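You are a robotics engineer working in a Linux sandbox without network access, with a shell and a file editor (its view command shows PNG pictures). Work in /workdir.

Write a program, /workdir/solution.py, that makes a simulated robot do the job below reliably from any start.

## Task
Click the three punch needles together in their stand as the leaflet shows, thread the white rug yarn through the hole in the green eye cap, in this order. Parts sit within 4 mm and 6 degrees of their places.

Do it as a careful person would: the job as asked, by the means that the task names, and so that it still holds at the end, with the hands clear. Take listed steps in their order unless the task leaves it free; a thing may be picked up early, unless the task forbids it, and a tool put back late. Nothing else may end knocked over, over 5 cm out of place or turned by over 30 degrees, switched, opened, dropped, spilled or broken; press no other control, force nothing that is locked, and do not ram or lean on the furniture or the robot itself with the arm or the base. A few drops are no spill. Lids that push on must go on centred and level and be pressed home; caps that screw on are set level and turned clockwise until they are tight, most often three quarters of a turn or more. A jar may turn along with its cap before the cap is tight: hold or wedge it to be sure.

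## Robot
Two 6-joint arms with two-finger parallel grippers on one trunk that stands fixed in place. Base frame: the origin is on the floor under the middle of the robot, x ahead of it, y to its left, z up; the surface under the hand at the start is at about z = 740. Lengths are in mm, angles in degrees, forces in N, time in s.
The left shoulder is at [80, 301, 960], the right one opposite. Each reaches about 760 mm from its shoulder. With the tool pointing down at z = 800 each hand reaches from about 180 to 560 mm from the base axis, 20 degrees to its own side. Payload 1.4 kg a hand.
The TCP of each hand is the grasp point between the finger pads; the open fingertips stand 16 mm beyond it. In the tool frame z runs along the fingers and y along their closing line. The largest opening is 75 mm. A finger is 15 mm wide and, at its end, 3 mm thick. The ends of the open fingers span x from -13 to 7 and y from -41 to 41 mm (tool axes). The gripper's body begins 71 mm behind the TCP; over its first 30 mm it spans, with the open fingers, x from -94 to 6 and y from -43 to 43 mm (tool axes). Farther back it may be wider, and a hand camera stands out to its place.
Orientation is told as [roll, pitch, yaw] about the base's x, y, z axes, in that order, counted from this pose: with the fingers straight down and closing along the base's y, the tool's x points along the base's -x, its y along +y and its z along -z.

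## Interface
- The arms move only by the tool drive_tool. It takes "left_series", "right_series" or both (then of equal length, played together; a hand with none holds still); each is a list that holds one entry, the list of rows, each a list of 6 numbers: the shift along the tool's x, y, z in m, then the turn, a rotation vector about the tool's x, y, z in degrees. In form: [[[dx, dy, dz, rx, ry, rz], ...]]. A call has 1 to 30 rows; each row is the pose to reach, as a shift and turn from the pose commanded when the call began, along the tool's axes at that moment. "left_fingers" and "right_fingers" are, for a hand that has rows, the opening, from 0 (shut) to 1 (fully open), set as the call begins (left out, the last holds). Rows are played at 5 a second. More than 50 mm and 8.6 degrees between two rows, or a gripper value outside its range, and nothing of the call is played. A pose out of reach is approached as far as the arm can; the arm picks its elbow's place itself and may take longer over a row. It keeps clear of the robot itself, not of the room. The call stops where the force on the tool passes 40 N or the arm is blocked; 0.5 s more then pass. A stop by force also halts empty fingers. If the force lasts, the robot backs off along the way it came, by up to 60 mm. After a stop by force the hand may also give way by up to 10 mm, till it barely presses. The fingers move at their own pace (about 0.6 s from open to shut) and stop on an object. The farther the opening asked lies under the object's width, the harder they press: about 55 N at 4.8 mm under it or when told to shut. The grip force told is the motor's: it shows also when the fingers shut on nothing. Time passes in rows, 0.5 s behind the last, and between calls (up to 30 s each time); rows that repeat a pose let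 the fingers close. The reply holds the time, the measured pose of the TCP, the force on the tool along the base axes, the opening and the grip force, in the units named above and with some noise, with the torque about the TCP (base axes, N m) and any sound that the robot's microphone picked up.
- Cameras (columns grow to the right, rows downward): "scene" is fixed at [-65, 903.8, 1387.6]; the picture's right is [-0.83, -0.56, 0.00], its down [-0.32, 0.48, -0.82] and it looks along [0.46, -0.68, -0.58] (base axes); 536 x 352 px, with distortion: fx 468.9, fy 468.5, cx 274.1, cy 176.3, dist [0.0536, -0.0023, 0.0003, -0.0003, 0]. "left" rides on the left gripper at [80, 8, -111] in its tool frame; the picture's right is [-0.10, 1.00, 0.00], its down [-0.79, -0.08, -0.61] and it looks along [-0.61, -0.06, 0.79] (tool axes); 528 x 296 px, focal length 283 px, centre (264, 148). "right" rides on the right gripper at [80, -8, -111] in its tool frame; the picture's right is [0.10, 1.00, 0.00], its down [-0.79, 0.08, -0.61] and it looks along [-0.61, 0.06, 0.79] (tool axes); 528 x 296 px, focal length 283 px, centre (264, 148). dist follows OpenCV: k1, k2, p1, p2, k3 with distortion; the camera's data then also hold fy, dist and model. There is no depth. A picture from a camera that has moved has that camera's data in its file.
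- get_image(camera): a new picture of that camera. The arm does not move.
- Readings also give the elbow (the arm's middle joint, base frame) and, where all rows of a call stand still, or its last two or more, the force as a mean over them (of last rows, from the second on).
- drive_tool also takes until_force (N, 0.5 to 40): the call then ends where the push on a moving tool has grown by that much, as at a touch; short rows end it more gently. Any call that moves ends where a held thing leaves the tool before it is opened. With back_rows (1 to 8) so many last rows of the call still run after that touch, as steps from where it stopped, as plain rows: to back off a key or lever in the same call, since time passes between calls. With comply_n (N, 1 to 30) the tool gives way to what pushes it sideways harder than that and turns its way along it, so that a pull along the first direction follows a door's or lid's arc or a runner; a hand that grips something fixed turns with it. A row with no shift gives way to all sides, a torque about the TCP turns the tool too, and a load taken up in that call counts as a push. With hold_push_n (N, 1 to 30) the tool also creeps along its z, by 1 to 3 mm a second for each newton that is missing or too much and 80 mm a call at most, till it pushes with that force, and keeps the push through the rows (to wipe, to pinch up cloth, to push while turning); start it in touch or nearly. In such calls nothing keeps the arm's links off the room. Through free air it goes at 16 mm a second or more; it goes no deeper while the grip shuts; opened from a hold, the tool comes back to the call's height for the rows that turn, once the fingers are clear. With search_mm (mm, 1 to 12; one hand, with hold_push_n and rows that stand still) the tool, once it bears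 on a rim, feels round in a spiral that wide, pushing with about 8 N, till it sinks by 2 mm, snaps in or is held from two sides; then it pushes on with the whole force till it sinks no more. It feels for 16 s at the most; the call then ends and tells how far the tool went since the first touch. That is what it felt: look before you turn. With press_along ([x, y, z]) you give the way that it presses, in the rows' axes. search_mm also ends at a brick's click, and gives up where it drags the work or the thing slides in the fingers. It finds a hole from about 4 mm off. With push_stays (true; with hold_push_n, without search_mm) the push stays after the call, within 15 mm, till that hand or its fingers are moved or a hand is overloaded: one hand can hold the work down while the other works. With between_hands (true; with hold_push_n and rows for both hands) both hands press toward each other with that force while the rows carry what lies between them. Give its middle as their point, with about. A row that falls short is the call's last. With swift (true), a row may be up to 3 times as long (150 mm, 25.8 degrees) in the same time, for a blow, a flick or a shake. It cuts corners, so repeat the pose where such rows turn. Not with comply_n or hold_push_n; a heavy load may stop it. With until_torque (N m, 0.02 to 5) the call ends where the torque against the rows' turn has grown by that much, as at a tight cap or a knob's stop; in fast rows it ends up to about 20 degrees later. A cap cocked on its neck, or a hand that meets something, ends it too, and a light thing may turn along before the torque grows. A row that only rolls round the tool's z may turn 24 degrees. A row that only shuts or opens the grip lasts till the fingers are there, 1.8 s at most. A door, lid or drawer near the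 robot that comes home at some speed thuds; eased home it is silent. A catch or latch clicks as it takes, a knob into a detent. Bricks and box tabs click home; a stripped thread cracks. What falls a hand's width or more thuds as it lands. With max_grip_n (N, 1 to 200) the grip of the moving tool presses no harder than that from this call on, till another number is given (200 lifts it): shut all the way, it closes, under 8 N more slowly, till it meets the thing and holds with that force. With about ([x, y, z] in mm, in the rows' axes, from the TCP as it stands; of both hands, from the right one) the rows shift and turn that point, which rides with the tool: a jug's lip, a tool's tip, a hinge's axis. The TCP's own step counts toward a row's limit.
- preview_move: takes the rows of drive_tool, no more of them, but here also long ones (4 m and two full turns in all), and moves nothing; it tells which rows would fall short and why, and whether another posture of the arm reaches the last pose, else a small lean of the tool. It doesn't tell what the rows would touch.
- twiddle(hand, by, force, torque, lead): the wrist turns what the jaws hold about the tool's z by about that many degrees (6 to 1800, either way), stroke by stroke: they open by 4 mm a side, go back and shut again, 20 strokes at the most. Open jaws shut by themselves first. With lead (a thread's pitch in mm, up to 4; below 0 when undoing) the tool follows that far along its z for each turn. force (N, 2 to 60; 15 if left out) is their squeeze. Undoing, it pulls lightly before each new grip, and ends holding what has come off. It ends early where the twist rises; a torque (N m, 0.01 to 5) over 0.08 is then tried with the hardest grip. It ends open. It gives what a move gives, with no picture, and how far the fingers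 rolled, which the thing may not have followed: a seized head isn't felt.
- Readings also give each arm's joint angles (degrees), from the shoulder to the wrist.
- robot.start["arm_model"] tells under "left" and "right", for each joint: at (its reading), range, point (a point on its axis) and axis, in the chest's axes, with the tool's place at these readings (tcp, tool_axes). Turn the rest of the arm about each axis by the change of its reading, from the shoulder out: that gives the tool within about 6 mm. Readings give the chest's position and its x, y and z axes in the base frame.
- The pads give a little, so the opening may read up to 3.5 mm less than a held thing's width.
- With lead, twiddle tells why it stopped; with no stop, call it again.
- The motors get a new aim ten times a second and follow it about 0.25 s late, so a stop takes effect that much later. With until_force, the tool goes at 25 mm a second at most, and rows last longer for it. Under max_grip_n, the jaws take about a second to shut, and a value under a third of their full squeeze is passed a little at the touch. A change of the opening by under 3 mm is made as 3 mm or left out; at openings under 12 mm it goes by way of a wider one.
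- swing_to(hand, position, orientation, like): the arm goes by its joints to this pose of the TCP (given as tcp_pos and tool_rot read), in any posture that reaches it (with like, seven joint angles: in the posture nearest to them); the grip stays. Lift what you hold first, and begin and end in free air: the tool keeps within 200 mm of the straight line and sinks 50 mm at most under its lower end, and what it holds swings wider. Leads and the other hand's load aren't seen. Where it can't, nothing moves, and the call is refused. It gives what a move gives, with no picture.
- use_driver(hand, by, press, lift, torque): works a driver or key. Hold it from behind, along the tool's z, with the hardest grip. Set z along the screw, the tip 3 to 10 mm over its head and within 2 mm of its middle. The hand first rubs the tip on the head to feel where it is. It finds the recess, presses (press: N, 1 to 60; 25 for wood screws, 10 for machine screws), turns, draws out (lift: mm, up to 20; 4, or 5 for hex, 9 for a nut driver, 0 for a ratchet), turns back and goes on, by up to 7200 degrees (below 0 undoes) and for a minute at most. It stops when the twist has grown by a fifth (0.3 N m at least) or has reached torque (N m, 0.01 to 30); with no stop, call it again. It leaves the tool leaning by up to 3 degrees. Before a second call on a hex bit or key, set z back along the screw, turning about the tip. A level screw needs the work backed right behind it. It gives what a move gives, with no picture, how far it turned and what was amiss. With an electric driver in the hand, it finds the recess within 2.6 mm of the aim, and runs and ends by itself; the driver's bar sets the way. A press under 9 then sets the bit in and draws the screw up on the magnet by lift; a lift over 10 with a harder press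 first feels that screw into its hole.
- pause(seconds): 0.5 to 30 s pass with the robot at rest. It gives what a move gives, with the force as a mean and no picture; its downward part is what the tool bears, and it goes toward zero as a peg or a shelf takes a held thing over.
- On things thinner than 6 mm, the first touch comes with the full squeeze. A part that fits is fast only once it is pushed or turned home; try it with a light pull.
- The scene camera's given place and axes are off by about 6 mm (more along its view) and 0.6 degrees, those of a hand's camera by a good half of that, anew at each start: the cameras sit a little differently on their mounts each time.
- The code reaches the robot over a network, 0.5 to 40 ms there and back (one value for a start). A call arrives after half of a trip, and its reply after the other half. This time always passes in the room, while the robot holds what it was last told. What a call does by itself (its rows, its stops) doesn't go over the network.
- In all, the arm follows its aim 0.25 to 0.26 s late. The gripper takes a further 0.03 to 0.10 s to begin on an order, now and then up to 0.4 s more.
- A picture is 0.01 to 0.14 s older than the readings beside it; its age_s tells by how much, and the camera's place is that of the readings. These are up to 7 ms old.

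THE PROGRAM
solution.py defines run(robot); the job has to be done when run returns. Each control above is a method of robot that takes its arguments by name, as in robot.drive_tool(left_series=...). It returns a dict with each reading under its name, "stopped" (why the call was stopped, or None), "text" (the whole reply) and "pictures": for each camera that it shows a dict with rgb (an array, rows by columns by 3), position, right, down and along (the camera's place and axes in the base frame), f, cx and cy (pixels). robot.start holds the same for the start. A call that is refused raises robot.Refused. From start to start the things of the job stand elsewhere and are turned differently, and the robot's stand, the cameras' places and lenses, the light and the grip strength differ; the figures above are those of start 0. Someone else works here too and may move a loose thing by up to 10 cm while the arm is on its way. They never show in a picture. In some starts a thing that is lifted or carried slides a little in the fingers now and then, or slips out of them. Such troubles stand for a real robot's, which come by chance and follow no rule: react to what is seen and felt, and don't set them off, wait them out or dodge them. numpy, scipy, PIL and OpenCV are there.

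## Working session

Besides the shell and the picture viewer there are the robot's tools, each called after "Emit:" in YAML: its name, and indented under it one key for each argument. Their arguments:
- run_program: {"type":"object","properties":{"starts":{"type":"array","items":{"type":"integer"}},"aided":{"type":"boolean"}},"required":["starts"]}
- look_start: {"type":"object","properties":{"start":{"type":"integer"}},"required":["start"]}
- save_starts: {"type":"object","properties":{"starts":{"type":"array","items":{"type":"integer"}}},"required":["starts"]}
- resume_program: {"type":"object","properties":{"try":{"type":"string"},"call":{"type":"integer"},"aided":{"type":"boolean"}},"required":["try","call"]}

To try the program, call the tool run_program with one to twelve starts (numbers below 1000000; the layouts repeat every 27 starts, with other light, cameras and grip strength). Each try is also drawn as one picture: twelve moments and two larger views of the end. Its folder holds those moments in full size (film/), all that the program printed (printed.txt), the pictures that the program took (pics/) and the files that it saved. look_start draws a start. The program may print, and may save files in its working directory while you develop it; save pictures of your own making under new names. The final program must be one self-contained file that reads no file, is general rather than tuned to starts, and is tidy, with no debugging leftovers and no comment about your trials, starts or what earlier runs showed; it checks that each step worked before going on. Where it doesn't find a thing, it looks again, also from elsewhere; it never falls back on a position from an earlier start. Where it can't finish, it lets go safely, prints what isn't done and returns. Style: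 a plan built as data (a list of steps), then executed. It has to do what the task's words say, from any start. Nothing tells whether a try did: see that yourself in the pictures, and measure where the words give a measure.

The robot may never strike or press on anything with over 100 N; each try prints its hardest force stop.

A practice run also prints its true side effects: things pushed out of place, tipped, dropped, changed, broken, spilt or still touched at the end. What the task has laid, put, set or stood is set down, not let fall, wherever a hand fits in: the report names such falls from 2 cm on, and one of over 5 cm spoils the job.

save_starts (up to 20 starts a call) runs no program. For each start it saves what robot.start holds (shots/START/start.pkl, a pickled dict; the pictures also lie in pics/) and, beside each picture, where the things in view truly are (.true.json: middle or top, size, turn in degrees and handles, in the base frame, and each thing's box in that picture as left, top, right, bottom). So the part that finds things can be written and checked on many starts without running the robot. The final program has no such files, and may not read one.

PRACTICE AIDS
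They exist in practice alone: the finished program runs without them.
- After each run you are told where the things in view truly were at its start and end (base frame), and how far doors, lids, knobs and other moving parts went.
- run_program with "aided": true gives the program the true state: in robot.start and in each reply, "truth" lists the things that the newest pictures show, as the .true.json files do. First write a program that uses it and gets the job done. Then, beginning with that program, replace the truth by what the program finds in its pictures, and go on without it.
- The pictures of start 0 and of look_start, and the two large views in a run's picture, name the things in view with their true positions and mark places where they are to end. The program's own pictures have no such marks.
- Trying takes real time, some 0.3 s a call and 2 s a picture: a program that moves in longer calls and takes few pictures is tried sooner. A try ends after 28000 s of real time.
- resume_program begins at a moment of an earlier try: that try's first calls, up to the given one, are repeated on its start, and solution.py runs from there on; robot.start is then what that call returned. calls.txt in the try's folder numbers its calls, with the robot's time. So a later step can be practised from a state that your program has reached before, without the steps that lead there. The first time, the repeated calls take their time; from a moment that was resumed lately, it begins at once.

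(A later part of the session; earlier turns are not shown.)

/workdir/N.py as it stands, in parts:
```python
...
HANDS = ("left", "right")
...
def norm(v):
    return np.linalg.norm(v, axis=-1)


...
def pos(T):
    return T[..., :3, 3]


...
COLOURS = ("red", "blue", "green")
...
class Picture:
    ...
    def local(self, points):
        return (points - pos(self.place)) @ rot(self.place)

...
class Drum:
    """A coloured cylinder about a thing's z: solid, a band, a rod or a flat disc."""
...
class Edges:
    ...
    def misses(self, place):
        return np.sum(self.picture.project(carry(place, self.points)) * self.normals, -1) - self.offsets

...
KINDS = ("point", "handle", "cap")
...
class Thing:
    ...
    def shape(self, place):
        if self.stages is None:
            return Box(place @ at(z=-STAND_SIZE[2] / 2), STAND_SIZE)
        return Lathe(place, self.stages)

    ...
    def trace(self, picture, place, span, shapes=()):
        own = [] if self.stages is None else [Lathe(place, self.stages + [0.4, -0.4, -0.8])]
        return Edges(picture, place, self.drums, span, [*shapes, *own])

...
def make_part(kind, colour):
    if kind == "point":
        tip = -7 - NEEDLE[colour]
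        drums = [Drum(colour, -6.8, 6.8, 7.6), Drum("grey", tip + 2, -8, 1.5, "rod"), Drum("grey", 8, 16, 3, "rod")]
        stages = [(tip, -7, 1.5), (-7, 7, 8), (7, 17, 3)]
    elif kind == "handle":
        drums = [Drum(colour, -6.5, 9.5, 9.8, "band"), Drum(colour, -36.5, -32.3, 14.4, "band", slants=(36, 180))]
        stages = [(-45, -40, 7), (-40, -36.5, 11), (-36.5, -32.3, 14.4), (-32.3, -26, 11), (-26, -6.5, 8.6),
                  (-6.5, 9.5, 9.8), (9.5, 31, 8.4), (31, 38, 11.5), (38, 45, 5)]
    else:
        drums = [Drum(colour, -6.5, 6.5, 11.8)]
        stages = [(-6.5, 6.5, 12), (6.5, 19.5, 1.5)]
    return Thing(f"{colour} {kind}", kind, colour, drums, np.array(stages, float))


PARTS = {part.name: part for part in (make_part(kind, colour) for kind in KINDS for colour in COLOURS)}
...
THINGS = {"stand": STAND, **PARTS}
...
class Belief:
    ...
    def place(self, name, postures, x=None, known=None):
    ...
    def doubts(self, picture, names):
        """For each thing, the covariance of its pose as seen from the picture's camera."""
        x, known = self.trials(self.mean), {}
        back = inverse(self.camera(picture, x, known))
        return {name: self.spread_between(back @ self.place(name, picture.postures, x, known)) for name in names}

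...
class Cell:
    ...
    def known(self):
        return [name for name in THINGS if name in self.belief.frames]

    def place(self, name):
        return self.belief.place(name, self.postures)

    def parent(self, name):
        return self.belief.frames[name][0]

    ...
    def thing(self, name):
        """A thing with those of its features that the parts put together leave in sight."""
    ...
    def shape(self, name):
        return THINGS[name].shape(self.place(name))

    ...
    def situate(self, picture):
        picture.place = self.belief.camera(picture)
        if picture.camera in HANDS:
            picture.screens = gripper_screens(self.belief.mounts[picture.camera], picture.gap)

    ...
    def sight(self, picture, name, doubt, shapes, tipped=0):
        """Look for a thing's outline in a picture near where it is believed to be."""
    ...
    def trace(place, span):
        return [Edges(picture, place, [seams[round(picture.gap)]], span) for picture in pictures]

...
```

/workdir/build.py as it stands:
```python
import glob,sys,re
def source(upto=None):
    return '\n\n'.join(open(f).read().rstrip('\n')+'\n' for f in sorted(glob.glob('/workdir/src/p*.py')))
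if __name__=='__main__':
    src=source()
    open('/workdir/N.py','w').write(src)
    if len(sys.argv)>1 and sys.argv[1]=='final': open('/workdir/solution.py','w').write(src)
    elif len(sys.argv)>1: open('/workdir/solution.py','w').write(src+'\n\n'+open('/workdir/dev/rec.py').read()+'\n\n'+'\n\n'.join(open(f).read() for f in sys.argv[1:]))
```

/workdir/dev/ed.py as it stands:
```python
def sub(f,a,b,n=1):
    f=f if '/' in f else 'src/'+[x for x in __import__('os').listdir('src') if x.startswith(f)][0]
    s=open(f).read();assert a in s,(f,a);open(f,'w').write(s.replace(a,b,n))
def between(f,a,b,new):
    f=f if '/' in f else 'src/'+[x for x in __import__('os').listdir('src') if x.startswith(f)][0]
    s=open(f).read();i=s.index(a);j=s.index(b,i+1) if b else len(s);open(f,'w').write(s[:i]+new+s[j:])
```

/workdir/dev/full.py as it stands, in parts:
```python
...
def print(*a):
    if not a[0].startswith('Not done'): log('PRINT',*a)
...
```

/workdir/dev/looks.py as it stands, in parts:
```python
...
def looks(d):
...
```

```bash
cd /workdir/dev && export OMP_NUM_THREADS=1 OPENBLAS_NUM_THREADS=1 && cat > t_bev.py <<'E'
from ck import *
data=[]
for d in sys.argv[1:]:
  for k,n,cell,p,T in looks(d):
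    if n in cell.known() and n.endswith('cap'):
        for h in HANDS: cell.belief.mean[cell.belief.slots[h,'stretch']]=0
        cell.situate(p)
        dist=norm(p.local(pos(cell.belief.place(n,p.postures))))
        if dist<200: data.append((k,n,cell,p,cell.belief.doubts(p,[n])[n]))
print(len(data))
for r,h,b in [(11.8,6.5,0),(12,6.5,1),(12,6.5,1.5),(12,7,1),(12,7,1.5),(12,6.5,2),(11.8,6.5,1),(11.8,6.5,1.5),(12,6,1)]:
    for c in COLOURS: PARTS[c+' cap'].drums=[Drum(c,-h,h,r,bevel=b)]
    H=L=0;rms=[];low=0;off=[]
    for k,n,cell,p,doubt in data:
        sh=[THINGS[x].shape(cell.belief.place(x,p.postures)) for x in cell.known() if x!=n]
        s=cell.sight(p,n,doubt,sh);H+=s.hits;L+=s.looked;low+=s.hits<.6*s.looked
        E=cell.thing(n).trace(p,p.place@s.relative,2.5,sh);m=E.misses(p.place@s.relative)
        if len(m): rms.append(np.mean(np.minimum(np.abs(m),2)));off.append(np.median(m))
    print(r,h,b,round(H/L,3),low,np.round(np.mean(rms),3),np.round(np.mean(off),3))
E
python3 t_bev.py 031_start0
```

```text
66
11.8 6.5 0 0.74 16 0.716 0.186
12 6.5 1 0.863 5 0.454 0.005
12 6.5 1.5 0.854 5 0.458 -0.194
12 7 1 0.8 14 0.551 0.167
12 7 1.5 0.849 8 0.482 -0.001
12 6.5 2 0.82 7 0.535 -0.348
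11.8 6.5 1 0.838 8 0.535 -0.207
11.8 6.5 1.5 0.812 8 0.576 -0.386
12 6 1 0.865 4 0.425 -0.216
```

```bash
cd /workdir/dev && export OMP_NUM_THREADS=1 OPENBLAS_NUM_THREADS=1 && cat > t_bev2.py <<'E'
from ck import *
data={k:[] for k in KINDS}
for d in sys.argv[1:]:
  for k,n,cell,p,T in looks(d):
    if n in cell.known() and n in PARTS:
        for h in HANDS: cell.belief.mean[cell.belief.slots[h,'stretch']]=0
        cell.situate(p)
        dist=norm(p.local(pos(cell.belief.place(n,p.postures))))
        if dist<200 and not (n.endswith('point') and cell.parent(n)=='stand'): data[n.split()[1]].append((k,n,cell,p,cell.belief.doubts(p,[n])[n]))
def ev(kind,tag):
    H=L=0;rms=[];low=0;off=[]
    for k,n,cell,p,doubt in data[kind]:
        sh=[THINGS[x].shape(cell.belief.place(x,p.postures)) for x in cell.known() if x!=n]
        s=cell.sight(p,n,doubt,sh);H+=s.hits;L+=s.looked;low+=s.hits<.6*s.looked
        E=cell.thing(n).trace(p,p.place@s.relative,2.5,sh);m=E.misses(p.place@s.relative)
        if len(m): rms.append(np.mean(np.minimum(np.abs(m),2)));off.append(np.median(m))
    print(kind,tag,round(H/L,3),low,len(data[kind]),np.round(np.mean(rms),3),np.round(np.mean(off),3))
for r,h,b in [(12,6.25,1),(12,6,.7),(12.1,6,1)]:
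    for c in COLOURS: PARTS[c+' cap'].drums=[Drum(c,-h,h,r,bevel=b)]
    ev('cap',(r,h,b))
for r,h,b in [(7.6,6.8,0),(7.6,6.8,.7),(8,7,1),(7.8,7,1),(7.8,7,.6),(7.5,7,0.5)]:
    for c in COLOURS: PARTS[c+' point'].drums[0]=Drum(c,-h,h,r,bevel=b)
    ev('point',(r,h,b))
for lim in (36,48,55,180):
    for c in COLOURS: PARTS[c+' handle'].drums[1].slants=(lim,180)
    ev('handle',lim)
E
python3 t_bev2.py 031_start0 031_start18
```

```text
cap (12, 6.25, 1) 0.869 4 66 0.42 -0.105
cap (12, 6, 0.7) 0.872 4 66 0.406 -0.091
cap (12.1, 6, 1) 0.871 4 66 0.375 -0.11
point (7.6, 6.8, 0) 0.864 5 81 0.457 -0.033
point (7.6, 6.8, 0.7) 0.865 5 81 0.462 -0.112
point (8, 7, 1) 0.853 7 81 0.518 0.089
point (7.8, 7, 1) 0.859 4 81 0.486 0.008
point (7.8, 7, 0.6) 0.861 7 81 0.488 0.07
point (7.5, 7, 0.5) 0.863 6 81 0.477 -0.054
handle 36 0.745 16 79 0.492 -0.274
handle 48 0.782 12 79 0.481 -0.277
handle 55 0.784 12 79 0.481 -0.277
handle 180 0.744 18 79 0.502 -0.279
```

```bash
cd /workdir && export OMP_NUM_THREADS=1 OPENBLAS_NUM_THREADS=1 && python3 - <<'E'
import sys;sys.path.insert(0,'dev')
from ed import *
sub('p4','Drum(colour, -6.5, 6.5, 11.8)','Drum(colour, -6.2, 6.2, 12.1, bevel=1)')
sub('p4','slants=(36, 180))]','slants=(48, 180))]')
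E
python3 build.py dev/trace.py dev/full.py && python3 -c "import solution" && cat dev/trace.py dev/rec.py
```

```text
def truth_of(cell,name):
    for t in getattr(cell.robot,'last',{}).get('truth',[]) or []:
        if t['name']==tname(name): return t
import copy
LOOKS=[None]
def keep_look(cell,B,p,n):
    if LOOKS[0] is None: LOOKS[0]=open('looks.pkl','wb')
    q=copy.copy(p);q.rgb=p.rgb.astype(np.uint8);q.maps={};q.found={}
    Pick(LOOKS[0]).dump((SHOT[0]+1,n,B,q,cell.furniture,{h:a.gap for h,a in cell.arms.items()},cell.robot.last.get('truth')));LOOKS[0].flush()
DEPTH=[0];FOCUS=['']
def traced(fn,show=True):
    def call(*a,**k):
        args=[x for x in a if isinstance(x,(str,Grasp))];cell=a[0]
        if args and args[0] in THINGS: FOCUS[0]=args[0]
        log('  '*DEPTH[0]+f'>{fn.__name__}',*[f'{x.hand} p{x.pitch} r{x.roll:.0f} s{x.score:.2f}' if isinstance(x,Grasp) else x for x in args],f'[call {cell.robot.n}]');DEPTH[0]+=1
        try: r=fn(*a,**k)
        except Trouble as e: log('  '*DEPTH[0]+'TROUBLE',e);raise
        finally: DEPTH[0]-=1
        if isinstance(r,Grasp): log('  '*DEPTH[0]+' ->',f'{r.hand} p{r.pitch} r{r.roll:.0f} s{r.score:.2f}')
        return r
    return call
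def trace_all(names):
    for n in names: globals()[n]=traced(globals()[n])
    look=Cell.look
    def new_look(cell,hand,*a,**k):
        n=FOCUS[0];before=cell.place(n) if n in cell.known() else None
        B=copy.deepcopy(cell.belief);p=look(cell,hand,*a,**k);keep_look(cell,B,p,n);shot(cell,p,n.replace(' ','_'));msg=''
        if before is not None:
            t=truth_of(cell,n);ts=truth_of(cell,'stand')
            if ts: GAUGE[0]=centre_of('stand',cell.place('stand'))-ts['centre']
            P=cell.place(n);s=p.found.get(n)
            msg=f"{n}: {'%d/%d'%(s.hits,s.looked) if s else '-'} moved {norm(pos(P)-pos(before)):.1f}"
            if t: msg+=f" err {np.round(centre_of(n,P)-GAUGE[0]-t['centre'],1)} tilt {angle_between(P[:3,2],UP):.0f}/{t['tilt']} yaw {t['yaw']:.0f} z {t['centre'][2]:.0f}"
        log('  '*DEPTH[0]+f'look {SHOT[0]} {hand[0]} found {len(p.found)} missed {p.missed}',msg);return p
    Cell.look=new_look
    slid=Cell.sight_slid
    def new_slid(cell,p,n,*a):
        r=slid(cell,p,n,*a)
        if r: log('  '*DEPTH[0]+'SLID',n,r.hits,r.looked,offset_of(inverse(p.place)@cell.place(n),r.relative).round(1))
        return r
    Cell.sight_slid=new_slid
    lean=Arm.lean
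    def new_lean(arm,force,goal,point):
        try: lean(arm,force,goal,point)
        finally: log('  '*DEPTH[0]+f'lean {force} f',arm.force.round(1),'is',(-arm.miss(goal,point)).round(1),'lead',(arm.aim-arm.motor).round(1),'snaps',arm.snaps)
    Arm.lean=new_lean
    creep=Arm.creep
    def new_creep(arm,goal,point=(0,0,0),*a,**k):
        q=arm.q;creep(arm,goal,point,*a,**k)
        if VERBOSE[0]: log('  '*DEPTH[0]+'creep',(-arm.miss(goal,point)).round(1),'f',arm.force.round(1),'dq',(arm.q-q).round(1))
    Arm.creep=new_creep
    fingers=Arm.set_fingers
    def new_fingers(arm,opening,**k):
        fingers(arm,opening,**k);log('  '*DEPTH[0]+f'fingers {arm.hand[0]} {opening} -> {arm.gap} f',arm.force.round(1))
    Arm.set_fingers=new_fingers
GAUGE=[np.zeros(3)];VERBOSE=[False]
import pickle,sys,time,traceback
sys.path.insert(0,'/workdir/dev')
class Recorder:
    """Logs every call and reply to rec.pkl."""
    def __init__(self,robot):
        self._r=robot;self.start=robot.start;self.Refused=robot.Refused;self._f=open('rec.pkl','wb');self.n=0
        pickle.dump(('start',{},dict(robot.start)),self._f)
    def __getattr__(self,name):
        def call(**kw):
            r=getattr(self._r,name)(**kw);self.n+=1;self.last=r
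            pickle.dump((name,kw,dict(r,pictures=None)),self._f);self._f.flush();return r
        return call
LOG=[None]
def log(*a):
    if LOG[0] is None: LOG[0]=open('log.txt','w')
    with np.printoptions(precision=2,suppress=True,linewidth=220): __import__("builtins").print(*a,file=LOG[0],flush=True)
class Pick(pickle.Pickler):
    def persistent_id(self,o):
        if isinstance(o,type) and globals().get(o.__name__) is o and o.__module__==Cell.__module__: return 'class:'+o.__name__
        if isinstance(o,Recorder): return 'robot'
class Unpick(pickle.Unpickler):
    def persistent_load(self,k): return self.robot if k=='robot' else globals()[k[6:]]
def checkpoint(cell,name,extra=None):
    with open(f'ck_{name}.pkl','wb') as f: Pick(f).dump((cell.robot.n,cell,extra))
    log('checkpoint',name,'call',cell.robot.n)
def restore(robot,path):
    u=Unpick(open(path,'rb'));u.robot=robot;n,cell,extra=u.load()
    if robot is not None: robot.n=n
    return cell,extra
def tname(n): return 'needle stand' if n=='stand' else n.replace(' point',' needle point').replace(' handle',' needle handle').replace(' cap',' eye cap')
def centre_of(name,T):
    if name=='stand': return carry(T,[0,0,-23])
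    st=THINGS[name].stages;return carry(T,[0,0,(st[:,0].min()+st[:,1].max())/2])
def overlay(cell,p,scale=2):
    im=cv2.resize(np.clip(p.rgb,0,255).astype(np.uint8),None,fx=scale,fy=scale,interpolation=cv2.INTER_CUBIC)
    for n in cell.known():
        T=cell.belief.place(n,p.postures)
        P=np.vstack([d.outline(carry(inverse(T),pos(p.place)))[0] for d in THINGS[n].drums]);P=carry(T,P);P=P[p.shows(P)]
        for u in p.project(P): cv2.circle(im,tuple(int(x) for x in np.round((u+.5)*scale-.5)),0,(255,255,0) if n in p.found else (255,0,255),-1)
    return im[...,::-1]
SHOT=[0]
def shot(cell,p,tag=''):
    SHOT[0]+=1;cv2.imwrite(f'o{SHOT[0]:03d}_{tag}.jpg',overlay(cell,p))
```

Emit:
run_program:
  starts: [1,2,4,7,9,18]
  aided: true

```text
start 1: the program ran to its end; ended at 414 s after 196 calls; force stops 0; side effects: none; picture: runs/033_start1/film.png
truly, at the start (base frame, mm): needle stand middle [450.0, 218.0, 763.0], turned -7.0 degrees; red needle point middle [506.0, 464.0, 748.0], turned 131.0 degrees; blue needle point middle [653.0, 502.0, 748.0], turned 6.0 degrees; green needle point middle [425.0, 331.0, 748.0], turned 66.0 degrees; red needle handle middle [442.0, -5.0, 753.0], turned -88.0 degrees; red eye cap middle [371.0, 445.0, 753.0], turned -154.0 degrees; blue needle handle middle [707.0, 165.0, 753.0], turned 87.0 degrees; blue eye cap middle [675.0, 244.0, 753.0], turned -30.0 degrees; green needle handle middle [431.0, 66.0, 753.0], turned -24.0 degrees; green eye cap middle [417.0, 433.0, 753.0], turned 177.0 degrees; white rug yarn middle [657.0, -64.0, 742.0]; handle rest middle [531.0, 0.0, 750.0], turned -90.0 degrees
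truly, at the end (base frame, mm): needle stand middle [450.0, 218.0, 763.0], turned -7.0 degrees; red needle point middle [506.0, 464.0, 748.0], turned 131.0 degrees; blue needle point middle [653.0, 502.0, 748.0], turned 6.0 degrees; green needle point middle [526.0, 216.0, 781.0], turned -165.0 degrees; red needle handle middle [442.0, -5.0, 753.0], turned -88.0 degrees; red eye cap middle [371.0, 445.0, 753.0], turned -154.0 degrees; blue needle handle middle [707.0, 165.0, 753.0], turned 87.0 degrees; blue eye cap middle [675.0, 244.0, 753.0], turned -30.0 degrees; green needle handle middle [431.0, 66.0, 753.0], turned -24.0 degrees; green eye cap middle [417.0, 433.0, 753.0], turned 177.0 degrees; white rug yarn middle [657.0, -64.0, 742.0]
END calls 196 t 414 cpu 28 fails 5 left 22 ['put the blue point in its place']

start 2: the program ran to its end; ended at 271 s after 101 calls; force stops 0; side effects: none; picture: runs/033_start2/film.png
truly, at the start (base frame, mm): needle stand middle [460.0, 79.0, 763.0], turned -1.0 degrees; red needle point middle [567.0, 187.0, 748.0], turned -150.0 degrees; blue needle point middle [594.0, 211.0, 748.0], turned 149.0 degrees; green needle point middle [652.0, 135.0, 748.0], turned 105.0 degrees; red needle handle middle [463.0, -75.0, 753.0], turned 180.0 degrees; red eye cap middle [509.0, 267.0, 753.0], turned 21.0 degrees; blue needle handle middle [647.0, 43.0, 753.0], turned 60.0 degrees; blue eye cap middle [447.0, 410.0, 753.0], turned 101.0 degrees; green needle handle middle [438.0, -164.0, 753.0], turned -40.0 degrees; green eye cap middle [419.0, 291.0, 753.0], turned 167.0 degrees; white rug yarn middle [625.0, -180.0, 742.0]; handle rest middle [531.0, -100.0, 750.0], turned -90.0 degrees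; point block middle [581.0, 355.0, 760.0], turned -90.0 degrees
truly, at the end (base frame, mm): needle stand middle [460.0, 79.0, 763.0], turned -1.0 degrees; red needle point middle [567.0, 187.0, 748.0], turned -150.0 degrees; blue needle point middle [594.0, 211.0, 748.0], turned 149.0 degrees; green needle point middle [652.0, 135.0, 748.0], turned 105.0 degrees; red needle handle middle [463.0, -75.0, 753.0], turned 180.0 degrees; red eye cap middle [509.0, 267.0, 753.0], turned 21.0 degrees; blue needle handle middle [647.0, 43.0, 753.0], turned 60.0 degrees; blue eye cap middle [447.0, 410.0, 753.0], turned 101.0 degrees; green needle handle middle [438.0, -164.0, 753.0], turned -40.0 degrees; green eye cap middle [419.0, 291.0, 753.0], turned 167.0 degrees; white rug yarn middle [625.0, -180.0, 742.0]
END calls 101 t 271 cpu 21 fails 5 left 23 ['put the green point in its place']

start 4: the program ran to its end; ended at 932 s after 605 calls; force stops 0; side effects: pn eye10 is still touched; picture: runs/033_start4/film.png
truly, at the start (base frame, mm): needle stand middle [347.0, 202.0, 763.0], turned 12.0 degrees; red needle point middle [581.0, 202.0, 748.0], turned -16.0 degrees; blue needle point middle [453.0, 92.0, 748.0], turned 28.0 degrees; green needle point middle [317.0, 534.0, 748.0], turned -170.0 degrees; red needle handle middle [574.0, -9.0, 753.0], turned -113.0 degrees; red eye cap middle [425.0, 343.0, 753.0], turned -14.0 degrees; blue needle handle middle [391.0, -45.0, 753.0], turned 152.0 degrees; blue eye cap middle [334.0, 316.0, 753.0], turned 102.0 degrees; green needle handle middle [446.0, -203.0, 753.0], turned -103.0 degrees; green eye cap middle [559.0, 50.0, 753.0], turned 154.0 degrees; white rug yarn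 middle [608.0, -145.0, 742.0]; handle rest middle [481.0, -50.0, 750.0], turned -90.0 degrees; point block middle [531.0, 405.0, 760.0], turned -90.0 degrees; rug wool skein middle [702.0, -175.0, 775.0], turned -90.0 degrees
truly, at the end (base frame, mm): needle stand middle [347.0, 202.0, 763.0], turned 12.0 degrees; red needle point middle [272.0, 195.0, 784.0], turned 75.0 degrees; blue needle point middle [345.0, 210.0, 782.0], turned -75.0 degrees; green needle point middle [419.0, 226.0, 781.0], turned 90.0 degrees; red needle handle middle [272.0, 195.0, 845.0], turned -63.0 degrees; red eye cap middle [425.0, 343.0, 753.0], turned -14.0 degrees; blue needle handle middle [345.0, 210.0, 845.0], turned 124.0 degrees; blue eye cap middle [347.0, 204.0, 951.0], turned -171.0 degrees; green needle handle middle [419.0, 226.0, 845.0], turned -67.0 degrees; green eye cap middle [419.0, 226.0, 896.0], turned -168.0 degrees; white rug yarn middle [608.0, -145.0, 742.0]; handle rest middle [481.0, -50.0, 750.0], turned -90.0 degrees; point block middle [531.0, 405.0, 760.0], turned -90.0 degrees; needle leaflet middle [737.0, 225.0, 873.0], turned -88.0 degrees
END calls 605 t 932 cpu 69 fails 5 left 11 ['put the blue cap in its place']

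start 7: the program ran to its end; ended at 693 s after 412 calls; force stops 0; side effects: none; picture: runs/033_start7/film.png
truly, at the start (base frame, mm): needle stand middle [491.0, 80.0, 763.0], turned -92.0 degrees; red needle point middle [390.0, 322.0, 748.0], turned -175.0 degrees; blue needle point middle [364.0, 70.0, 748.0], turned 77.0 degrees; green needle point middle [517.0, 316.0, 775.0], turned 168.0 degrees; red needle handle middle [585.0, 125.0, 753.0], turned 40.0 degrees; red eye cap middle [595.0, 395.0, 753.0], turned 56.0 degrees; blue needle handle middle [403.0, 149.0, 753.0], turned -8.0 degrees; blue eye cap middle [563.0, 275.0, 753.0], turned -54.0 degrees; green needle handle middle [601.0, 1.0, 753.0], turned 0.0 degrees; green eye cap middle [699.0, 345.0, 753.0], turned -122.0 degrees; white rug yarn middle [592.0, -223.0, 742.0]; point block middle [490.0, 338.0, 760.0], turned -90.0 degrees; handle rest middle [481.0, -150.0, 750.0], turned -90.0 degrees
truly, at the end (base frame, mm): needle stand middle [491.0, 80.0, 763.0], turned -92.0 degrees; red needle point middle [502.0, 155.0, 784.0], turned -96.0 degrees; blue needle point middle [499.0, 79.0, 782.0], turned 37.0 degrees; green needle point middle [496.0, 4.0, 781.0], turned 114.0 degrees; red needle handle middle [585.0, 125.0, 753.0], turned 40.0 degrees; red eye cap middle [595.0, 395.0, 753.0], turned 56.0 degrees; blue needle handle middle [499.0, 79.0, 845.0], turned 121.0 degrees; blue eye cap middle [563.0, 275.0, 753.0], turned -54.0 degrees; green needle handle middle [601.0, 1.0, 753.0], turned 0.0 degrees; green eye cap middle [699.0, 345.0, 753.0], turned -122.0 degrees; white rug yarn middle [592.0, -223.0, 742.0]; point block middle [490.0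, 338.0, 760.0], turned -90.0 degrees
END calls 412 t 694 cpu 47 fails 7 left 18 ['put the red handle in its place']

start 9: the program ran to its end; ended at 2287 s after 1317 calls; force stops 0; side effects: none; picture: runs/033_start9/film.png
truly, at the start (base frame, mm): needle stand middle [437.0, 170.0, 763.0], turned -89.0 degrees; red needle point middle [314.0, 345.0, 748.0], turned -171.0 degrees; blue needle point middle [378.0, 435.0, 748.0], turned -161.0 degrees; green needle point middle [591.0, 242.0, 748.0], turned -56.0 degrees; red needle handle middle [526.0, 151.0, 753.0], turned 177.0 degrees; red eye cap middle [554.0, 535.0, 753.0], turned 20.0 degrees; blue needle handle middle [369.0, -8.0, 759.0], turned -157.0 degrees; blue eye cap middle [594.0, 297.0, 753.0], turned 96.0 degrees; green needle handle middle [358.0, 50.0, 753.0], turned -107.0 degrees; green eye cap middle [246.0, 173.0, 753.0], turned 175.0 degrees; white rug yarn middle [523.0, -139.0, 742.0]; handle rest middle [427.0, -60.0, 750.0], turned -89.0 degrees; point block middle [481.0, 405.0, 760.0], turned -90.0 degrees; rug wool skein middle [617.0, -184.0, 775.0], turned -65.0 degrees
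truly, at the end (base frame, mm): needle stand middle [437.0, 170.0, 763.0], turned -89.0 degrees; red needle handle middle [444.0, 244.0, 845.0], turned 89.0 degrees; red eye cap middle [444.0, 244.0, 896.0], turned -90.0 degrees; blue needle handle middle [446.0, 170.0, 845.0], turned -152.0 degrees; blue eye cap middle [446.0, 170.0, 896.0], turned 91.0 degrees; green needle handle middle [447.0, 95.0, 845.0], turned 152.0 degrees; green eye cap middle [447.0, 95.0, 896.0], turned 93.0 degrees; white rug yarn middle [421.0, -261.0, 729.0]; point block middle [481.0, 405.0, 760.0], turned -90.0 degrees
END calls 1317 t 2287 cpu 176 fails 11 left 5 ['take the end of the yarn']

start 18: the program ran to its end; ended at 1437 s after 865 calls; force stops 0; side effects: none; picture: runs/033_start18/film.png
truly, at the start (base frame, mm): needle stand middle [496.0, 230.0, 763.0], turned -90.0 degrees; red needle point middle [487.0, 520.0, 748.0], turned -148.0 degrees; blue needle point middle [420.0, 160.0, 748.0], turned -84.0 degrees; green needle point middle [311.0, 526.0, 748.0], turned 117.0 degrees; red needle handle middle [380.0, 212.0, 753.0], turned -79.0 degrees; red eye cap middle [592.0, 484.0, 753.0], turned 109.0 degrees; blue needle handle middle [405.0, 5.0, 753.0], turned -62.0 degrees; blue eye cap middle [261.0, 232.0, 753.0], turned -23.0 degrees; green needle handle middle [600.0, 129.0, 753.0], turned 140.0 degrees; green eye cap middle [358.0, 295.0, 753.0], turned 3.0 degrees; white rug yarn middle [583.0, -57.0, 744.0]; handle rest middle [488.0, -17.0, 750.0], turned -78.0 degrees; point block middle [531.0, 455.0, 760.0], turned -90.0 degrees; rug wool skein middle [629.0, -71.0, 777.0], turned -104.0 degrees
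truly, at the end (base frame, mm): needle stand middle [495.0, 230.0, 763.0], turned -90.0 degrees; red needle point middle [503.0, 305.0, 784.0], turned -153.0 degrees; blue needle point middle [504.0, 230.0, 782.0], turned -153.0 degrees; green needle point middle [503.0, 155.0, 781.0], turned 36.0 degrees; red needle handle middle [503.0, 305.0, 845.0], turned 81.0 degrees; red eye cap middle [592.0, 484.0, 753.0], turned 109.0 degrees; blue needle handle middle [504.0, 230.0, 845.0], turned 165.0 degrees; blue eye cap middle [504.0, 230.0, 896.0], turned -90.0 degrees; green needle handle middle [503.0, 155.0, 845.0], turned 146.0 degrees; green eye cap middle [358.0, 295.0, 753.0], turned 3.0 degrees; white rug yarn middle [583.0, -57.0, 744.0]; point block middle [531.0, 455.0, 760.0], turned -90.0 degrees
END calls 865 t 1437 cpu 68 fails 7 left 11 ['put the red cap in its place']
```

```bash
cd /workdir/runs && for s in 1 2 4 7 9 18; do echo == $s; grep -h "PRINT\|SLID\|^known" 033_start$s/log.txt | cut -c1-200; done
```

```text
== 1
known 9 missing {'blue point'} furniture ['leaflet', 'skein', 'point block', 'handle rest', 'beyond'] [0.82 0.68 0.33] yarn (array([ 578., -195.,  742.]), 692)
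PRINT Could not put the blue point in its place: no hand can get at the blue point
PRINT Could not put the blue point in its place: no hand can get at the blue point
PRINT Could not put the blue point in its place: no hand can get at the blue point
PRINT Could not put the blue point in its place: no hand can get at the blue point
PRINT Could not put the blue point in its place: no hand can get at the blue point
== 2
known 10 missing set() furniture ['leaflet', 'skein', 'point block', 'handle rest', 'beyond'] [0.87 0.5  0.39] yarn (array([ 557., -287.,  742.]), 700)
PRINT Could not put the green point in its place: no hand can get at the green point
PRINT Could not put the green point in its place: no hand can get at the green point
PRINT Could not put the green point in its place: no hand can get at the green point
PRINT Could not put the green point in its place: no hand can get at the green point
PRINT Could not put the green point in its place: no hand can get at the green point
== 4
known 10 missing set() furniture ['leaflet', 'skein', 'point block', 'handle rest', 'beyond'] [0.88 0.59 0.34] yarn (array([592., -51., 742.]), 472)
    SLID blue cap 22 26 [ 6.7 -0.6 -6.   0.4 24.5  0. ]
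PRINT Could not put the blue cap in its place: the left arm stopped short
PRINT While clearing the right hand: the right arm stopped short
PRINT While clearing the left hand: there is no place to lay the blue cap
PRINT While clearing the right hand: the right arm stopped short
PRINT While clearing the left hand: there is no place to lay the blue cap
PRINT While clearing the right hand: the right arm stopped short
PRINT While clearing the left hand: there is no place to lay the blue cap
PRINT Could not put the blue cap in its place: the right arm stopped short
PRINT While clearing the right hand: the right arm stopped short
PRINT While clearing the left hand: there is no place to lay the blue cap
PRINT While clearing the right hand: the right arm stopped short
PRINT While clearing the left hand: there is no place to lay the blue cap
PRINT While clearing the right hand: the right arm stopped short
PRINT While clearing the left hand: there is no place to lay the blue cap
PRINT Could not put the blue cap in its place: the right arm stopped short
PRINT While clearing the right hand: the right arm stopped short
PRINT While clearing the left hand: there is no place to lay the blue cap
PRINT While clearing the right hand: the right arm stopped short
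PRINT While clearing the left hand: there is no place to lay the blue cap
PRINT While clearing the right hand: the right arm stopped short
PRINT While clearing the left hand: there is no place to lay the blue cap
PRINT Could not put the blue cap in its place: the right arm stopped short
PRINT While clearing the right hand: the right arm stopped short
PRINT While clearing the left hand: there is no place to lay the blue cap
PRINT While clearing the right hand: the right arm stopped short
PRINT While clearing the left hand: there is no place to lay the blue cap
PRINT While clearing the right hand: the right arm stopped short
PRINT While clearing the left hand: there is no place to lay the blue cap
PRINT Could not put the blue cap in its place: the right arm stopped short
PRINT While clearing the right hand: the right arm stopped short
PRINT While clearing the left hand: there is no place to lay the blue cap
PRINT While clearing the right hand: the right arm stopped short
PRINT While clearing the left hand: there is no place to lay the blue cap
PRINT While clearing the right hand: the right arm stopped short
PRINT While clearing the left hand: there is no place to lay the blue cap
== 7
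known 9 missing {'blue cap'} furniture ['leaflet', 'skein', 'point block', 'handle rest', 'beyond'] [0.89 0.59 0.34] yarn (array([ 597., -341.,  742.]), 456)
    SLID blue point 20 28 [1.8 1.5 0.3 1.5 0.5 0. ]
PRINT Could not put the blue point in its place: the blue point does not go on
      SLID blue point 51 51 [-10.9  -1.5  -1.1  -0.2  -9.7  -0. ]
PRINT Could not put the blue handle in its place: something is in the way of the left hand
PRINT Could not put the red handle in its place: no hand can get at the red handle
PRINT Could not put the red handle in its place: no hand can get at the red handle
PRINT Could not put the red handle in its place: no hand can get at the red handle
PRINT Could not put the red handle in its place: no hand can get at the red handle
PRINT Could not put the red handle in its place: no hand can get at the red handle
== 9
known 10 missing set() furniture ['leaflet', 'skein', 'point block', 'handle rest', 'beyond'] [0.92 0.57 0.38] yarn (array([ 433., -239.,  742.]), 672)
    SLID blue point 28 31 [ 4.1 -0.5  0.4 -1.8  1.2 -0. ]
    SLID blue point 27 37 [ 6.3 -0.9  0.8 -2.5  0.8 -0. ]
PRINT Could not put the green point in its place: the green point does not go on
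    SLID red point 29 38 [ 5.1 -1.8 -0.6 -2.   8.4  0.2]
    SLID red point 35 46 [ 5.  -1.9  0.6  0.6 -1.9  0. ]
    SLID red point 24 27 [12.4  0.7 -0.3 -0.4  9.2  0. ]
PRINT Could not put the green cap in its place: the fingers did not shut on the green cap
PRINT Could not put the green cap in its place: the fingers did not shut on the green cap
PRINT Could not push the yarn into the green eye: the yarn has slipped in the fingers
PRINT Could not draw the yarn through the green eye: something is in the way of the left hand
PRINT Could not push the yarn into the green eye: the yarn has slipped in the fingers
PRINT Could not take the end of the yarn: the end of the yarn is not where it was
PRINT Could not take the end of the yarn: the end of the yarn is not where it was
PRINT Could not take the end of the yarn: the end of the yarn is not where it was
PRINT Could not take the end of the yarn: the end of the yarn is not where it was
PRINT Could not take the end of the yarn: the end of the yarn is not where it was
== 18
PRINT Could not look the table over: the stand is not to be found
known 9 missing {'red cap'} furniture ['leaflet', 'skein', 'point block', 'handle rest', 'beyond'] [0.85 0.64 0.36] yarn (array([ 481., -148.,  742.]), 204)
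    SLID blue point 24 30 [ 8.5  0.7 -0.7  2.1 -1.9  0.3]
    SLID blue point 27 27 [ 4.  -0.4 -1.3  0.1 15.9 -0. ]
PRINT Could not put the blue point in its place: the blue point does not go on
    SLID red point 32 37 [ 3.   2.9 -0.2  0.3  1.3  0. ]
    SLID red point 31 36 [3.7 1.2 0.2 1.1 2.8 0. ]
    SLID red point 24 25 [ 0.1 -2.6  0.1 -0.4  0.5  0.1]
PRINT Could not put the red cap in its place: the red cap is not to be found
PRINT Could not put the red cap in its place: the red cap is not where it was
PRINT Could not put the red cap in its place: the red cap is not where it was
PRINT Could not put the red cap in its place: the red cap is not where it was
PRINT Could not put the red cap in its place: the red cap is not where it was
```

```bash
cd /workdir && cat src/p9*.py src/p2*.py
```

```text
# ---------------------------------------------------------------- choosing how to take a part

FINGER_TIP = np.array([[5.6, 0, 15], [-8.1, 0, 15]])
HOVER = 50.0
ROLLS = np.arange(0.0, 360, 10)


@dataclass
class Grip:
    """How a kind of part is held."""
    width: float
    opening: float
    pad: tuple  # where its axis crosses the finger pads, in the tool frame
    middle: float  # the place on its axis that is held
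    floor: float  # the fingertips stay above this place on its axis
    depth: float  # and reach at most so far past the axis when it lies on the table
    pitches: tuple  # angles between the fingers and its downward axis


GRIPS = {"point": Grip(15.5, 34, (-1.3, 0, 10.5), 0, -5, 6.1, (-90, -75, -65, -60, -55, -50, -45, -30, -15, 0, 15, 30, 50, 55, 60, 65, 75, 90)),
         "handle": Grip(19.6, 44, (-1.5, 0, 8), 1.5, -30, 10, (-90, -80, -70, -60, -52, -30, 0, 30, 52, 60, 70, 80, 90)),
         "cap": Grip(24, 44, (-1.3, 0, 10), 0, -4.4, 20, (-60, -50, -40, -30, -20, -10, 0, 10, 20, 30, 40, 50))}
PRESS_GRIPS = {"handle": Grip(23, 44, (-1.3, 0, 9), 35, 15, 20, (-30, -20, -10, 0, 10, 20, 30)),
               "cap": replace(GRIPS["cap"], pitches=(-30, -20, -10, 0, 10, 20, 30))}
SPARE_GRIPS = {"point": [Grip(3, 10, (-1.3, 0, 10), -22, -99, 6.1, (-90, -70, 75, 90))],
               "handle": [Grip(17, 27, (-1.3, 0, 8), middle, -99, 10, (-90, -70, 75, 90)) for middle in (-17, 20)],
               "cap": []}
SEATED = {"point": 7, "handle": 52, "cap": 44.5}  # height of a part's origin over that of what it sits on


def hold_for(grip, pitch):
    """A part's pose in the tool frame when it is held at a pitch."""
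    R = about(1, 180 + pitch)
    corners, past = FINGER_TIP - grip.pad, R[:, 0] * np.sign(R[2, 0]) * (abs(pitch) >= 45)
    along = max(grip.middle, grip.floor - (corners @ R[:, 2]).min())
    return pose(R, grip.pad - along * R[:, 2] + max(0, (corners @ past).max() - grip.depth) * past)


def support_of(name):
    part = PARTS[name]
    return {"point": "stand", "handle": f"{part.colour} point", "cap": f"{part.colour} handle"}[part.kind]


def seat_on_support(name):
    part = PARTS[name]
    return at(*(HOLES[part.colour] if part.kind == "point" else (0, 0)), SEATED[part.kind])


def ease(cell, hand, stations, opening, loose, firm=()):
    """From 0 (impossible) to 1, how easily a tool passes through each series of poses (station, series, 4, 4).

    It may come close to the firm shapes, whose places are well known, and keeps farther off the loose ones.
    """
    if not stations.size:
        return np.zeros(0)
    q = cell.arms[hand].joints_for(stations)
    score = np.clip(joint_room(q).min(0) / 16 - 0.1, 0, 1) * (np.abs(np.diff(q, axis=0)).max((0, 2)) < 30)
    for bump in cell.arms[hand].bumps:
        offsets = offset_of(bump, stations)
        score /= 1 + 9 * ((norm(offsets[..., :3]) < 35) & (norm(offsets[..., 3:]) < 22)).any(0)
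    balls = gripper_balls(hand, opening)
    wanted = np.concatenate([np.clip(2.4 - 0.08 * balls[:, 2], 1.2, 10), np.full(12, 20)])
    for postures in q:
        if (live := score > 0).any():
            rooms = cell.rooms(hand, postures[live], firm, balls, 21) / wanted
            score[live] = np.minimum(score[live], 1.4 * rooms.min(-1) - 0.4)
        if (live := score > 0).any():
            rooms = clearance(*cell.arm_balls(hand, postures[live], balls), loose, 26) / (wanted + 5)
            score[live] = np.minimum(score[live], rooms.min(-1) + 0.1)
    return np.maximum(score, 0)


def from_above(tools):
    return shifted(tools, np.array([0, HOVER / 2, HOVER])[:, None, None] * UP)


@dataclass
class Grasp:
    hand: str
    grip: Grip
    pitch: float
    roll: float  # of the hand round the part's axis
    score: float


def seat_options(cell, hand, name, hold):
    """The ease of seating a held part at each roll."""
    tools = rolled(cell.place(support_of(name)) @ seat_on_support(name), ROLLS) @ inverse(hold)
    return ease(cell, hand, from_above(tools), GRIPS[PARTS[name].kind].opening,
                cell.shapes([name, "stand"]), [cell.shape("stand")])


def pick_options(cell, hand, name, places, hold, opening):
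    """The ease of taking a part from each of some places, or of laying it there."""
    tools = places @ inverse(hold)
    scores = np.clip(1 - 2 * np.abs(tools[:, 2, 1]), 0, 1)
    scores[scores > 0] *= ease(cell, hand, from_above(tools[scores > 0]), opening, cell.shapes([name]))
    return scores


def seat_table(cell, name):
    """For each hand and pitch, the ease of seating a part that was taken at each roll."""
    grip, table = GRIPS[PARTS[name].kind], {}
    for hand, pitch in itertools.product(HANDS, grip.pitches):
        scores = seat_options(cell, hand, name, hold_for(grip, pitch))
        scores = np.minimum(scores, ndimage.uniform_filter1d(scores, 3, mode="wrap"))
        table[hand, pitch] = np.maximum(scores, np.roll(scores, len(ROLLS) // 2) if PARTS[name].kind == "cap" else scores.max())
    return table


def pick_grasps(cell, name):
    """The grasps by which a part can be taken from where it is, the easiest first."""
    usual, places, grasps = GRIPS[PARTS[name].kind], rolled(cell.place(name), ROLLS), []
    grips = [(usual, 1), (replace(usual, opening=usual.width + 7), 0.4)]
    grips += [(grip, 0.25) for grip in SPARE_GRIPS[PARTS[name].kind] if abs(places[0, 2, 2]) < 0.5]
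    for hand, (grip, liking) in itertools.product(HANDS, grips):
        for pitch in grip.pitches:
            scores = liking * pick_options(cell, hand, name, places, hold_for(grip, pitch), grip.opening)
            grasps += [Grasp(hand, grip, pitch, roll, score) for roll, score in zip(ROLLS, scores) if score > 0]
    return sorted(grasps, key=lambda grasp: -grasp.score)


def both(first, second):
    """The ease of doing two things."""
    return np.minimum(first, second) + 0.2 * first * second


def best_direct(name, grasps, table):
    """The grasp that serves best both to pick a part up and to seat it."""
    def seating(grasp):
        fit = grasp.grip not in SPARE_GRIPS[PARTS[name].kind]
        return table[grasp.hand, grasp.pitch][round(grasp.roll / 10)] if fit else 0

    return max((replace(grasp, score=both(grasp.score, seating(grasp))) for grasp in grasps), key=lambda grasp: grasp.score)


def free_spots(cell, count, room, skip=()):
    """Random spots on the table, among the things of the job, with so much room round them."""
    low, high = cell.span
    spots = np.column_stack([cell.rng.uniform(low[:2], high[:2], (count, 2)), np.full(count, TABLE + 8)])
    return spots[clearance(spots, 0, cell.shapes(skip), room + 1) > room]


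def relay_places(cell, name, table):
    """Free places on the table from which a part could be taken and seated, and how easily."""
    part, grip, places, scores = PARTS[name], GRIPS[PARTS[name].kind], [], []
    for hand in HANDS:
        pitches = [pitch for pitch in grip.pitches if (abs(pitch) >= 45) != (part.kind == "cap")]
        for pitch in sorted(pitches, key=lambda pitch: -table[hand, pitch].max())[:4]:
            spots = free_spots(cell, 900, 20 - part.stages[0, 0], [name])
            if cell.yarn is not None:
                spots = spots[norm(spots[:, None] - cell.yarn[::3]).min(-1) > 55]
            rolls = cell.rng.choice(ROLLS if part.kind == "cap" else [90, 270], len(spots))
            places.append(lying(part, spots, cell.rng.uniform(0, 360, len(spots))))
            scores.append(both(pick_options(cell, hand, name, rolled(places[-1], rolls), hold_for(grip, pitch), grip.opening),
                               table[hand, pitch][np.round(rolls / 10).astype(int)]))
    return np.concatenate(places), np.concatenate(scores)


def plan_laying(cell, hand, name, hold, roll, places, scores):
    """The score and the pose of the best of some rated places for laying a part down that is held so."""
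    best = np.argsort(-scores)[:400]
    rolls = np.array([roll, roll + 180] if PARTS[name].kind == "cap" else [90, 270])
    places = rolled(places[best, None], rolls).reshape(-1, 4, 4)
    scores = both(np.repeat(scores[best], 2) + 0.02, pick_options(cell, hand, name, places, hold, GRIPS[PARTS[name].kind].opening))
    scores /= 1 + norm(pos(places) - pos(cell.place(name))) / 2500
    return scores.max(), places[scores.argmax()]


def plan_relay(cell, name, grasps, table):
    """The best grasp for moving a part to where it can be taken better, and that place."""
    rated, offers, tried = relay_places(cell, name, table), [], set()
    for grasp in grasps:
        if (sort := (grasp.hand, grasp.pitch // 25, grasp.roll // 90)) not in tried and len(tried) < 10:
            tried.add(sort)
            score, place = plan_laying(cell, grasp.hand, name, hold_for(grasp.grip, grasp.pitch), grasp.roll, *rated)
            offers.append((replace(grasp, score=both(grasp.score, score)), place))
    return max(offers, key=lambda offer: offer[0].score)


def plan_press(cell, name):
    """The grasp from above in which pressing down bends an arm least."""
    grip, place, grasps = PRESS_GRIPS[PARTS[name].kind], cell.place(name), []
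    for hand, pitch in itertools.product(HANDS, grip.pitches):
        tools = rolled(place, ROLLS) @ inverse(hold_for(grip, pitch))
        scores = ease(cell, hand, from_above(tools), grip.opening, cell.shapes([name, "stand"]), [cell.shape("stand")])
        for roll, score, tool in zip(ROLLS[scores > 0], scores[scores > 0], tools[scores > 0]):
            bend = np.abs(jacobian(hand, cell.arms[hand].joints_for(tool))[2] / STIFFNESS)
            grasps.append(Grasp(hand, grip, pitch, roll, score / (1 + 5 * norm(bend)) / (1 + abs(pitch) / 60)))
    if not grasps:
        raise Trouble(f"no hand can get over the {name}")
    return max(grasps, key=lambda grasp: grasp.score * cell.rng.uniform(0.9, 1))
# ---------------------------------------------------------------- clearance

@dataclass
class Box:
    place: np.ndarray
    size: np.ndarray

    def distance(self, points):
        d = np.abs((points - pos(self.place)) @ rot(self.place)) - np.asarray(self.size) / 2
        return norm(np.maximum(d, 0)) + np.minimum(d.max(-1), 0)

    def bounds(self):
        return pos(self.place), norm(np.asarray(self.size)) / 2


@dataclass
class Rod:
    start: np.ndarray
    end: np.ndarray
    radius: float

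    def distance(self, points):
        along = self.end - self.start
        t = np.clip((points - self.start) @ along / max(along @ along, 1e-9), 0, 1)
        return norm(points - self.start - t[..., None] * along) - self.radius

    def bounds(self):
        return (self.start + self.end) / 2, norm(self.end - self.start) / 2 + self.radius


@dataclass
class Lathe:
    """A stack of cylinders (low, high, radius) about the z of its place."""
    place: np.ndarray
    stages: np.ndarray

    def distance(self, points):
        local = (points - pos(self.place)) @ rot(self.place)
        low, high, radius = self.stages.T
        out = np.hypot(local[..., :1], local[..., 1:2]) - radius
        along = np.maximum(low - local[..., 2:], local[..., 2:] - high)
        return (np.hypot(np.maximum(out, 0), np.maximum(along, 0)) + np.minimum(np.maximum(out, along), 0)).min(-1)

    def bounds(self):
        return pos(self.place), math.hypot(np.abs(self.stages[:, :2]).max(), self.stages[:, 2].max())


FINGER_SECTIONS = (  # z, least and greatest x, thickness
    (15.2, -8.3, 5.8, 2.6), (9, -12.5, 6.3, 3.4), (1, -18, 6.8, 4.4), (-7, -23, 7.3, 5.4), (-15, -28, 7.6, 6.5),
    (-26, -36, 7.6, 11.3), (-40, -46, 7.6, 17.3), (-52, -66, 7.6, 22), (-62, -94, 7.6, 23))


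def gripper_balls(hand, gap):
    """Balls (x, y, z, radius) that outline the gripper in its tool frame."""
    balls = []
    for z, back, front, thick in FINGER_SECTIONS:
        for x in np.linspace(back, front, 2 + int((front - back) / (10 if z > -20 else 20))):
            balls += [(x, s * (gap / 2 + y), z, 0) for s in (-1, 1) for y in (0, thick)]
    for x, y in itertools.product((-82, -57, -31, -6), (-31, -10, 10, 31)):
        balls += [(x, y, -74, 13), (x, y, -88, 13)]
    balls += [(-44, 0, z, 31) for z in (-115, -145, -175)]
    balls += [(x, 8 * SIDE[hand], -115, 7) for x in (0, 20, 40, 60)]
    balls += [(88, 8 * SIDE[hand], -121, 22)]
    return np.array(balls, float)


def link_balls(hand, q):
    """Centres and radii of balls that outline the arm's links, from the wrist to the shoulder."""
    shoulder, elbow, pitch, wrist, link, _ = arm_chain(hand, q)
    centres = [wrist + spin(link, [x, 0, 0]) for x in (45.0, 75.0)] + [wrist, (wrist + pitch) / 2, pitch]
    centres += [pitch + f * (elbow - pitch) for f in (0.2, 0.4, 0.6, 0.8, 1)]
    centres += [shoulder + f * (elbow - shoulder) for f in (0.75, 0.5)]
    return np.stack(centres, -2), np.array([42.0, 42, 38, 38, 46, 42, 42, 44, 50, 60, 45, 45])


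def arm_shapes(hand, q, tool, gap):
    """An arm as an obstacle to the other one."""
    shoulder, elbow, pitch, wrist, link, _ = arm_chain(hand, q)
    camera = carry(tool, [88, 8 * SIDE[hand], -121])
    return [Rod(shoulder, elbow, 55), Rod(elbow, pitch, 56), Rod(pitch, wrist, 46),
            Rod(wrist, wrist + spin(link, [70.0, 0, 0]), 46), Rod(wrist, carry(tool, [-44, 0, -120]), 33),
            Rod(carry(tool, [-20, 0, -115]), camera, 8), Rod(camera, camera, 22)] + finger_boxes(tool, gap)


def finger_boxes(tool, gap):
    boxes = [Box(tool @ at(-44, 0, -80), np.array([100, max(86, gap + 46), 38]))]
    for (z0, *_), (z1, back, front, thick) in zip(FINGER_SECTIONS, FINGER_SECTIONS[1:]):
        size = np.array([front - back, gap + 2 * thick, z0 - z1])
        boxes.append(Box(tool @ at((back + front) / 2, 0, (z0 + z1) / 2), size))
    return boxes


TRUNK = [Box(at(z=817), np.array([320.0, 870, 66])), *(Rod(arm_base(hand) - 120 * UP, arm_base(hand), 50) for hand in HANDS)]


def clearance(points, radii, obstacles, reach=60.0):
    """Distance of each ball to the obstacles, up to reach."""
    flat = points.reshape(-1, 3)
    room, sizes = np.full(len(flat), float(reach)), np.resize(radii, len(flat))
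    squares = np.sum(flat**2, -1)
    for shape in obstacles:
        centre, size = shape.bounds()
        near = squares - 2 * flat @ centre + centre @ centre < (size + reach + sizes) ** 2
        if near.any():
            room[near] = np.minimum(room[near], shape.distance(flat[near]) - sizes[near])
    return room.reshape(points.shape[:-1])


def body_room(hand, q, balls):
    """How far an arm with these balls at its hand stays from the robot's trunk and its own upper arm."""
    shoulder, elbow, *_, tool = arm_chain(hand, q)
    links, radii = link_balls(hand, q)
    balls = balls[(balls[:, 3] > 0) | (np.arange(len(balls)) % 5 == 0)]
    points, radii = np.concatenate([carry(tool, balls[:, :3]), links[..., :-2, :]], -2), np.append(balls[:, 3], radii[:-2])
    way, along = (points - shoulder[..., None, :])[..., :-6, :], unit(elbow - shoulder)[..., None, :]
    beside = norm(way - np.clip(np.sum(way * along, -1, keepdims=True), 0, UPPER_ARM) * along) - radii[:-6] - 55
    return np.minimum(clearance(points, radii, TRUNK, 30).min(-1), beside.min(-1))
```

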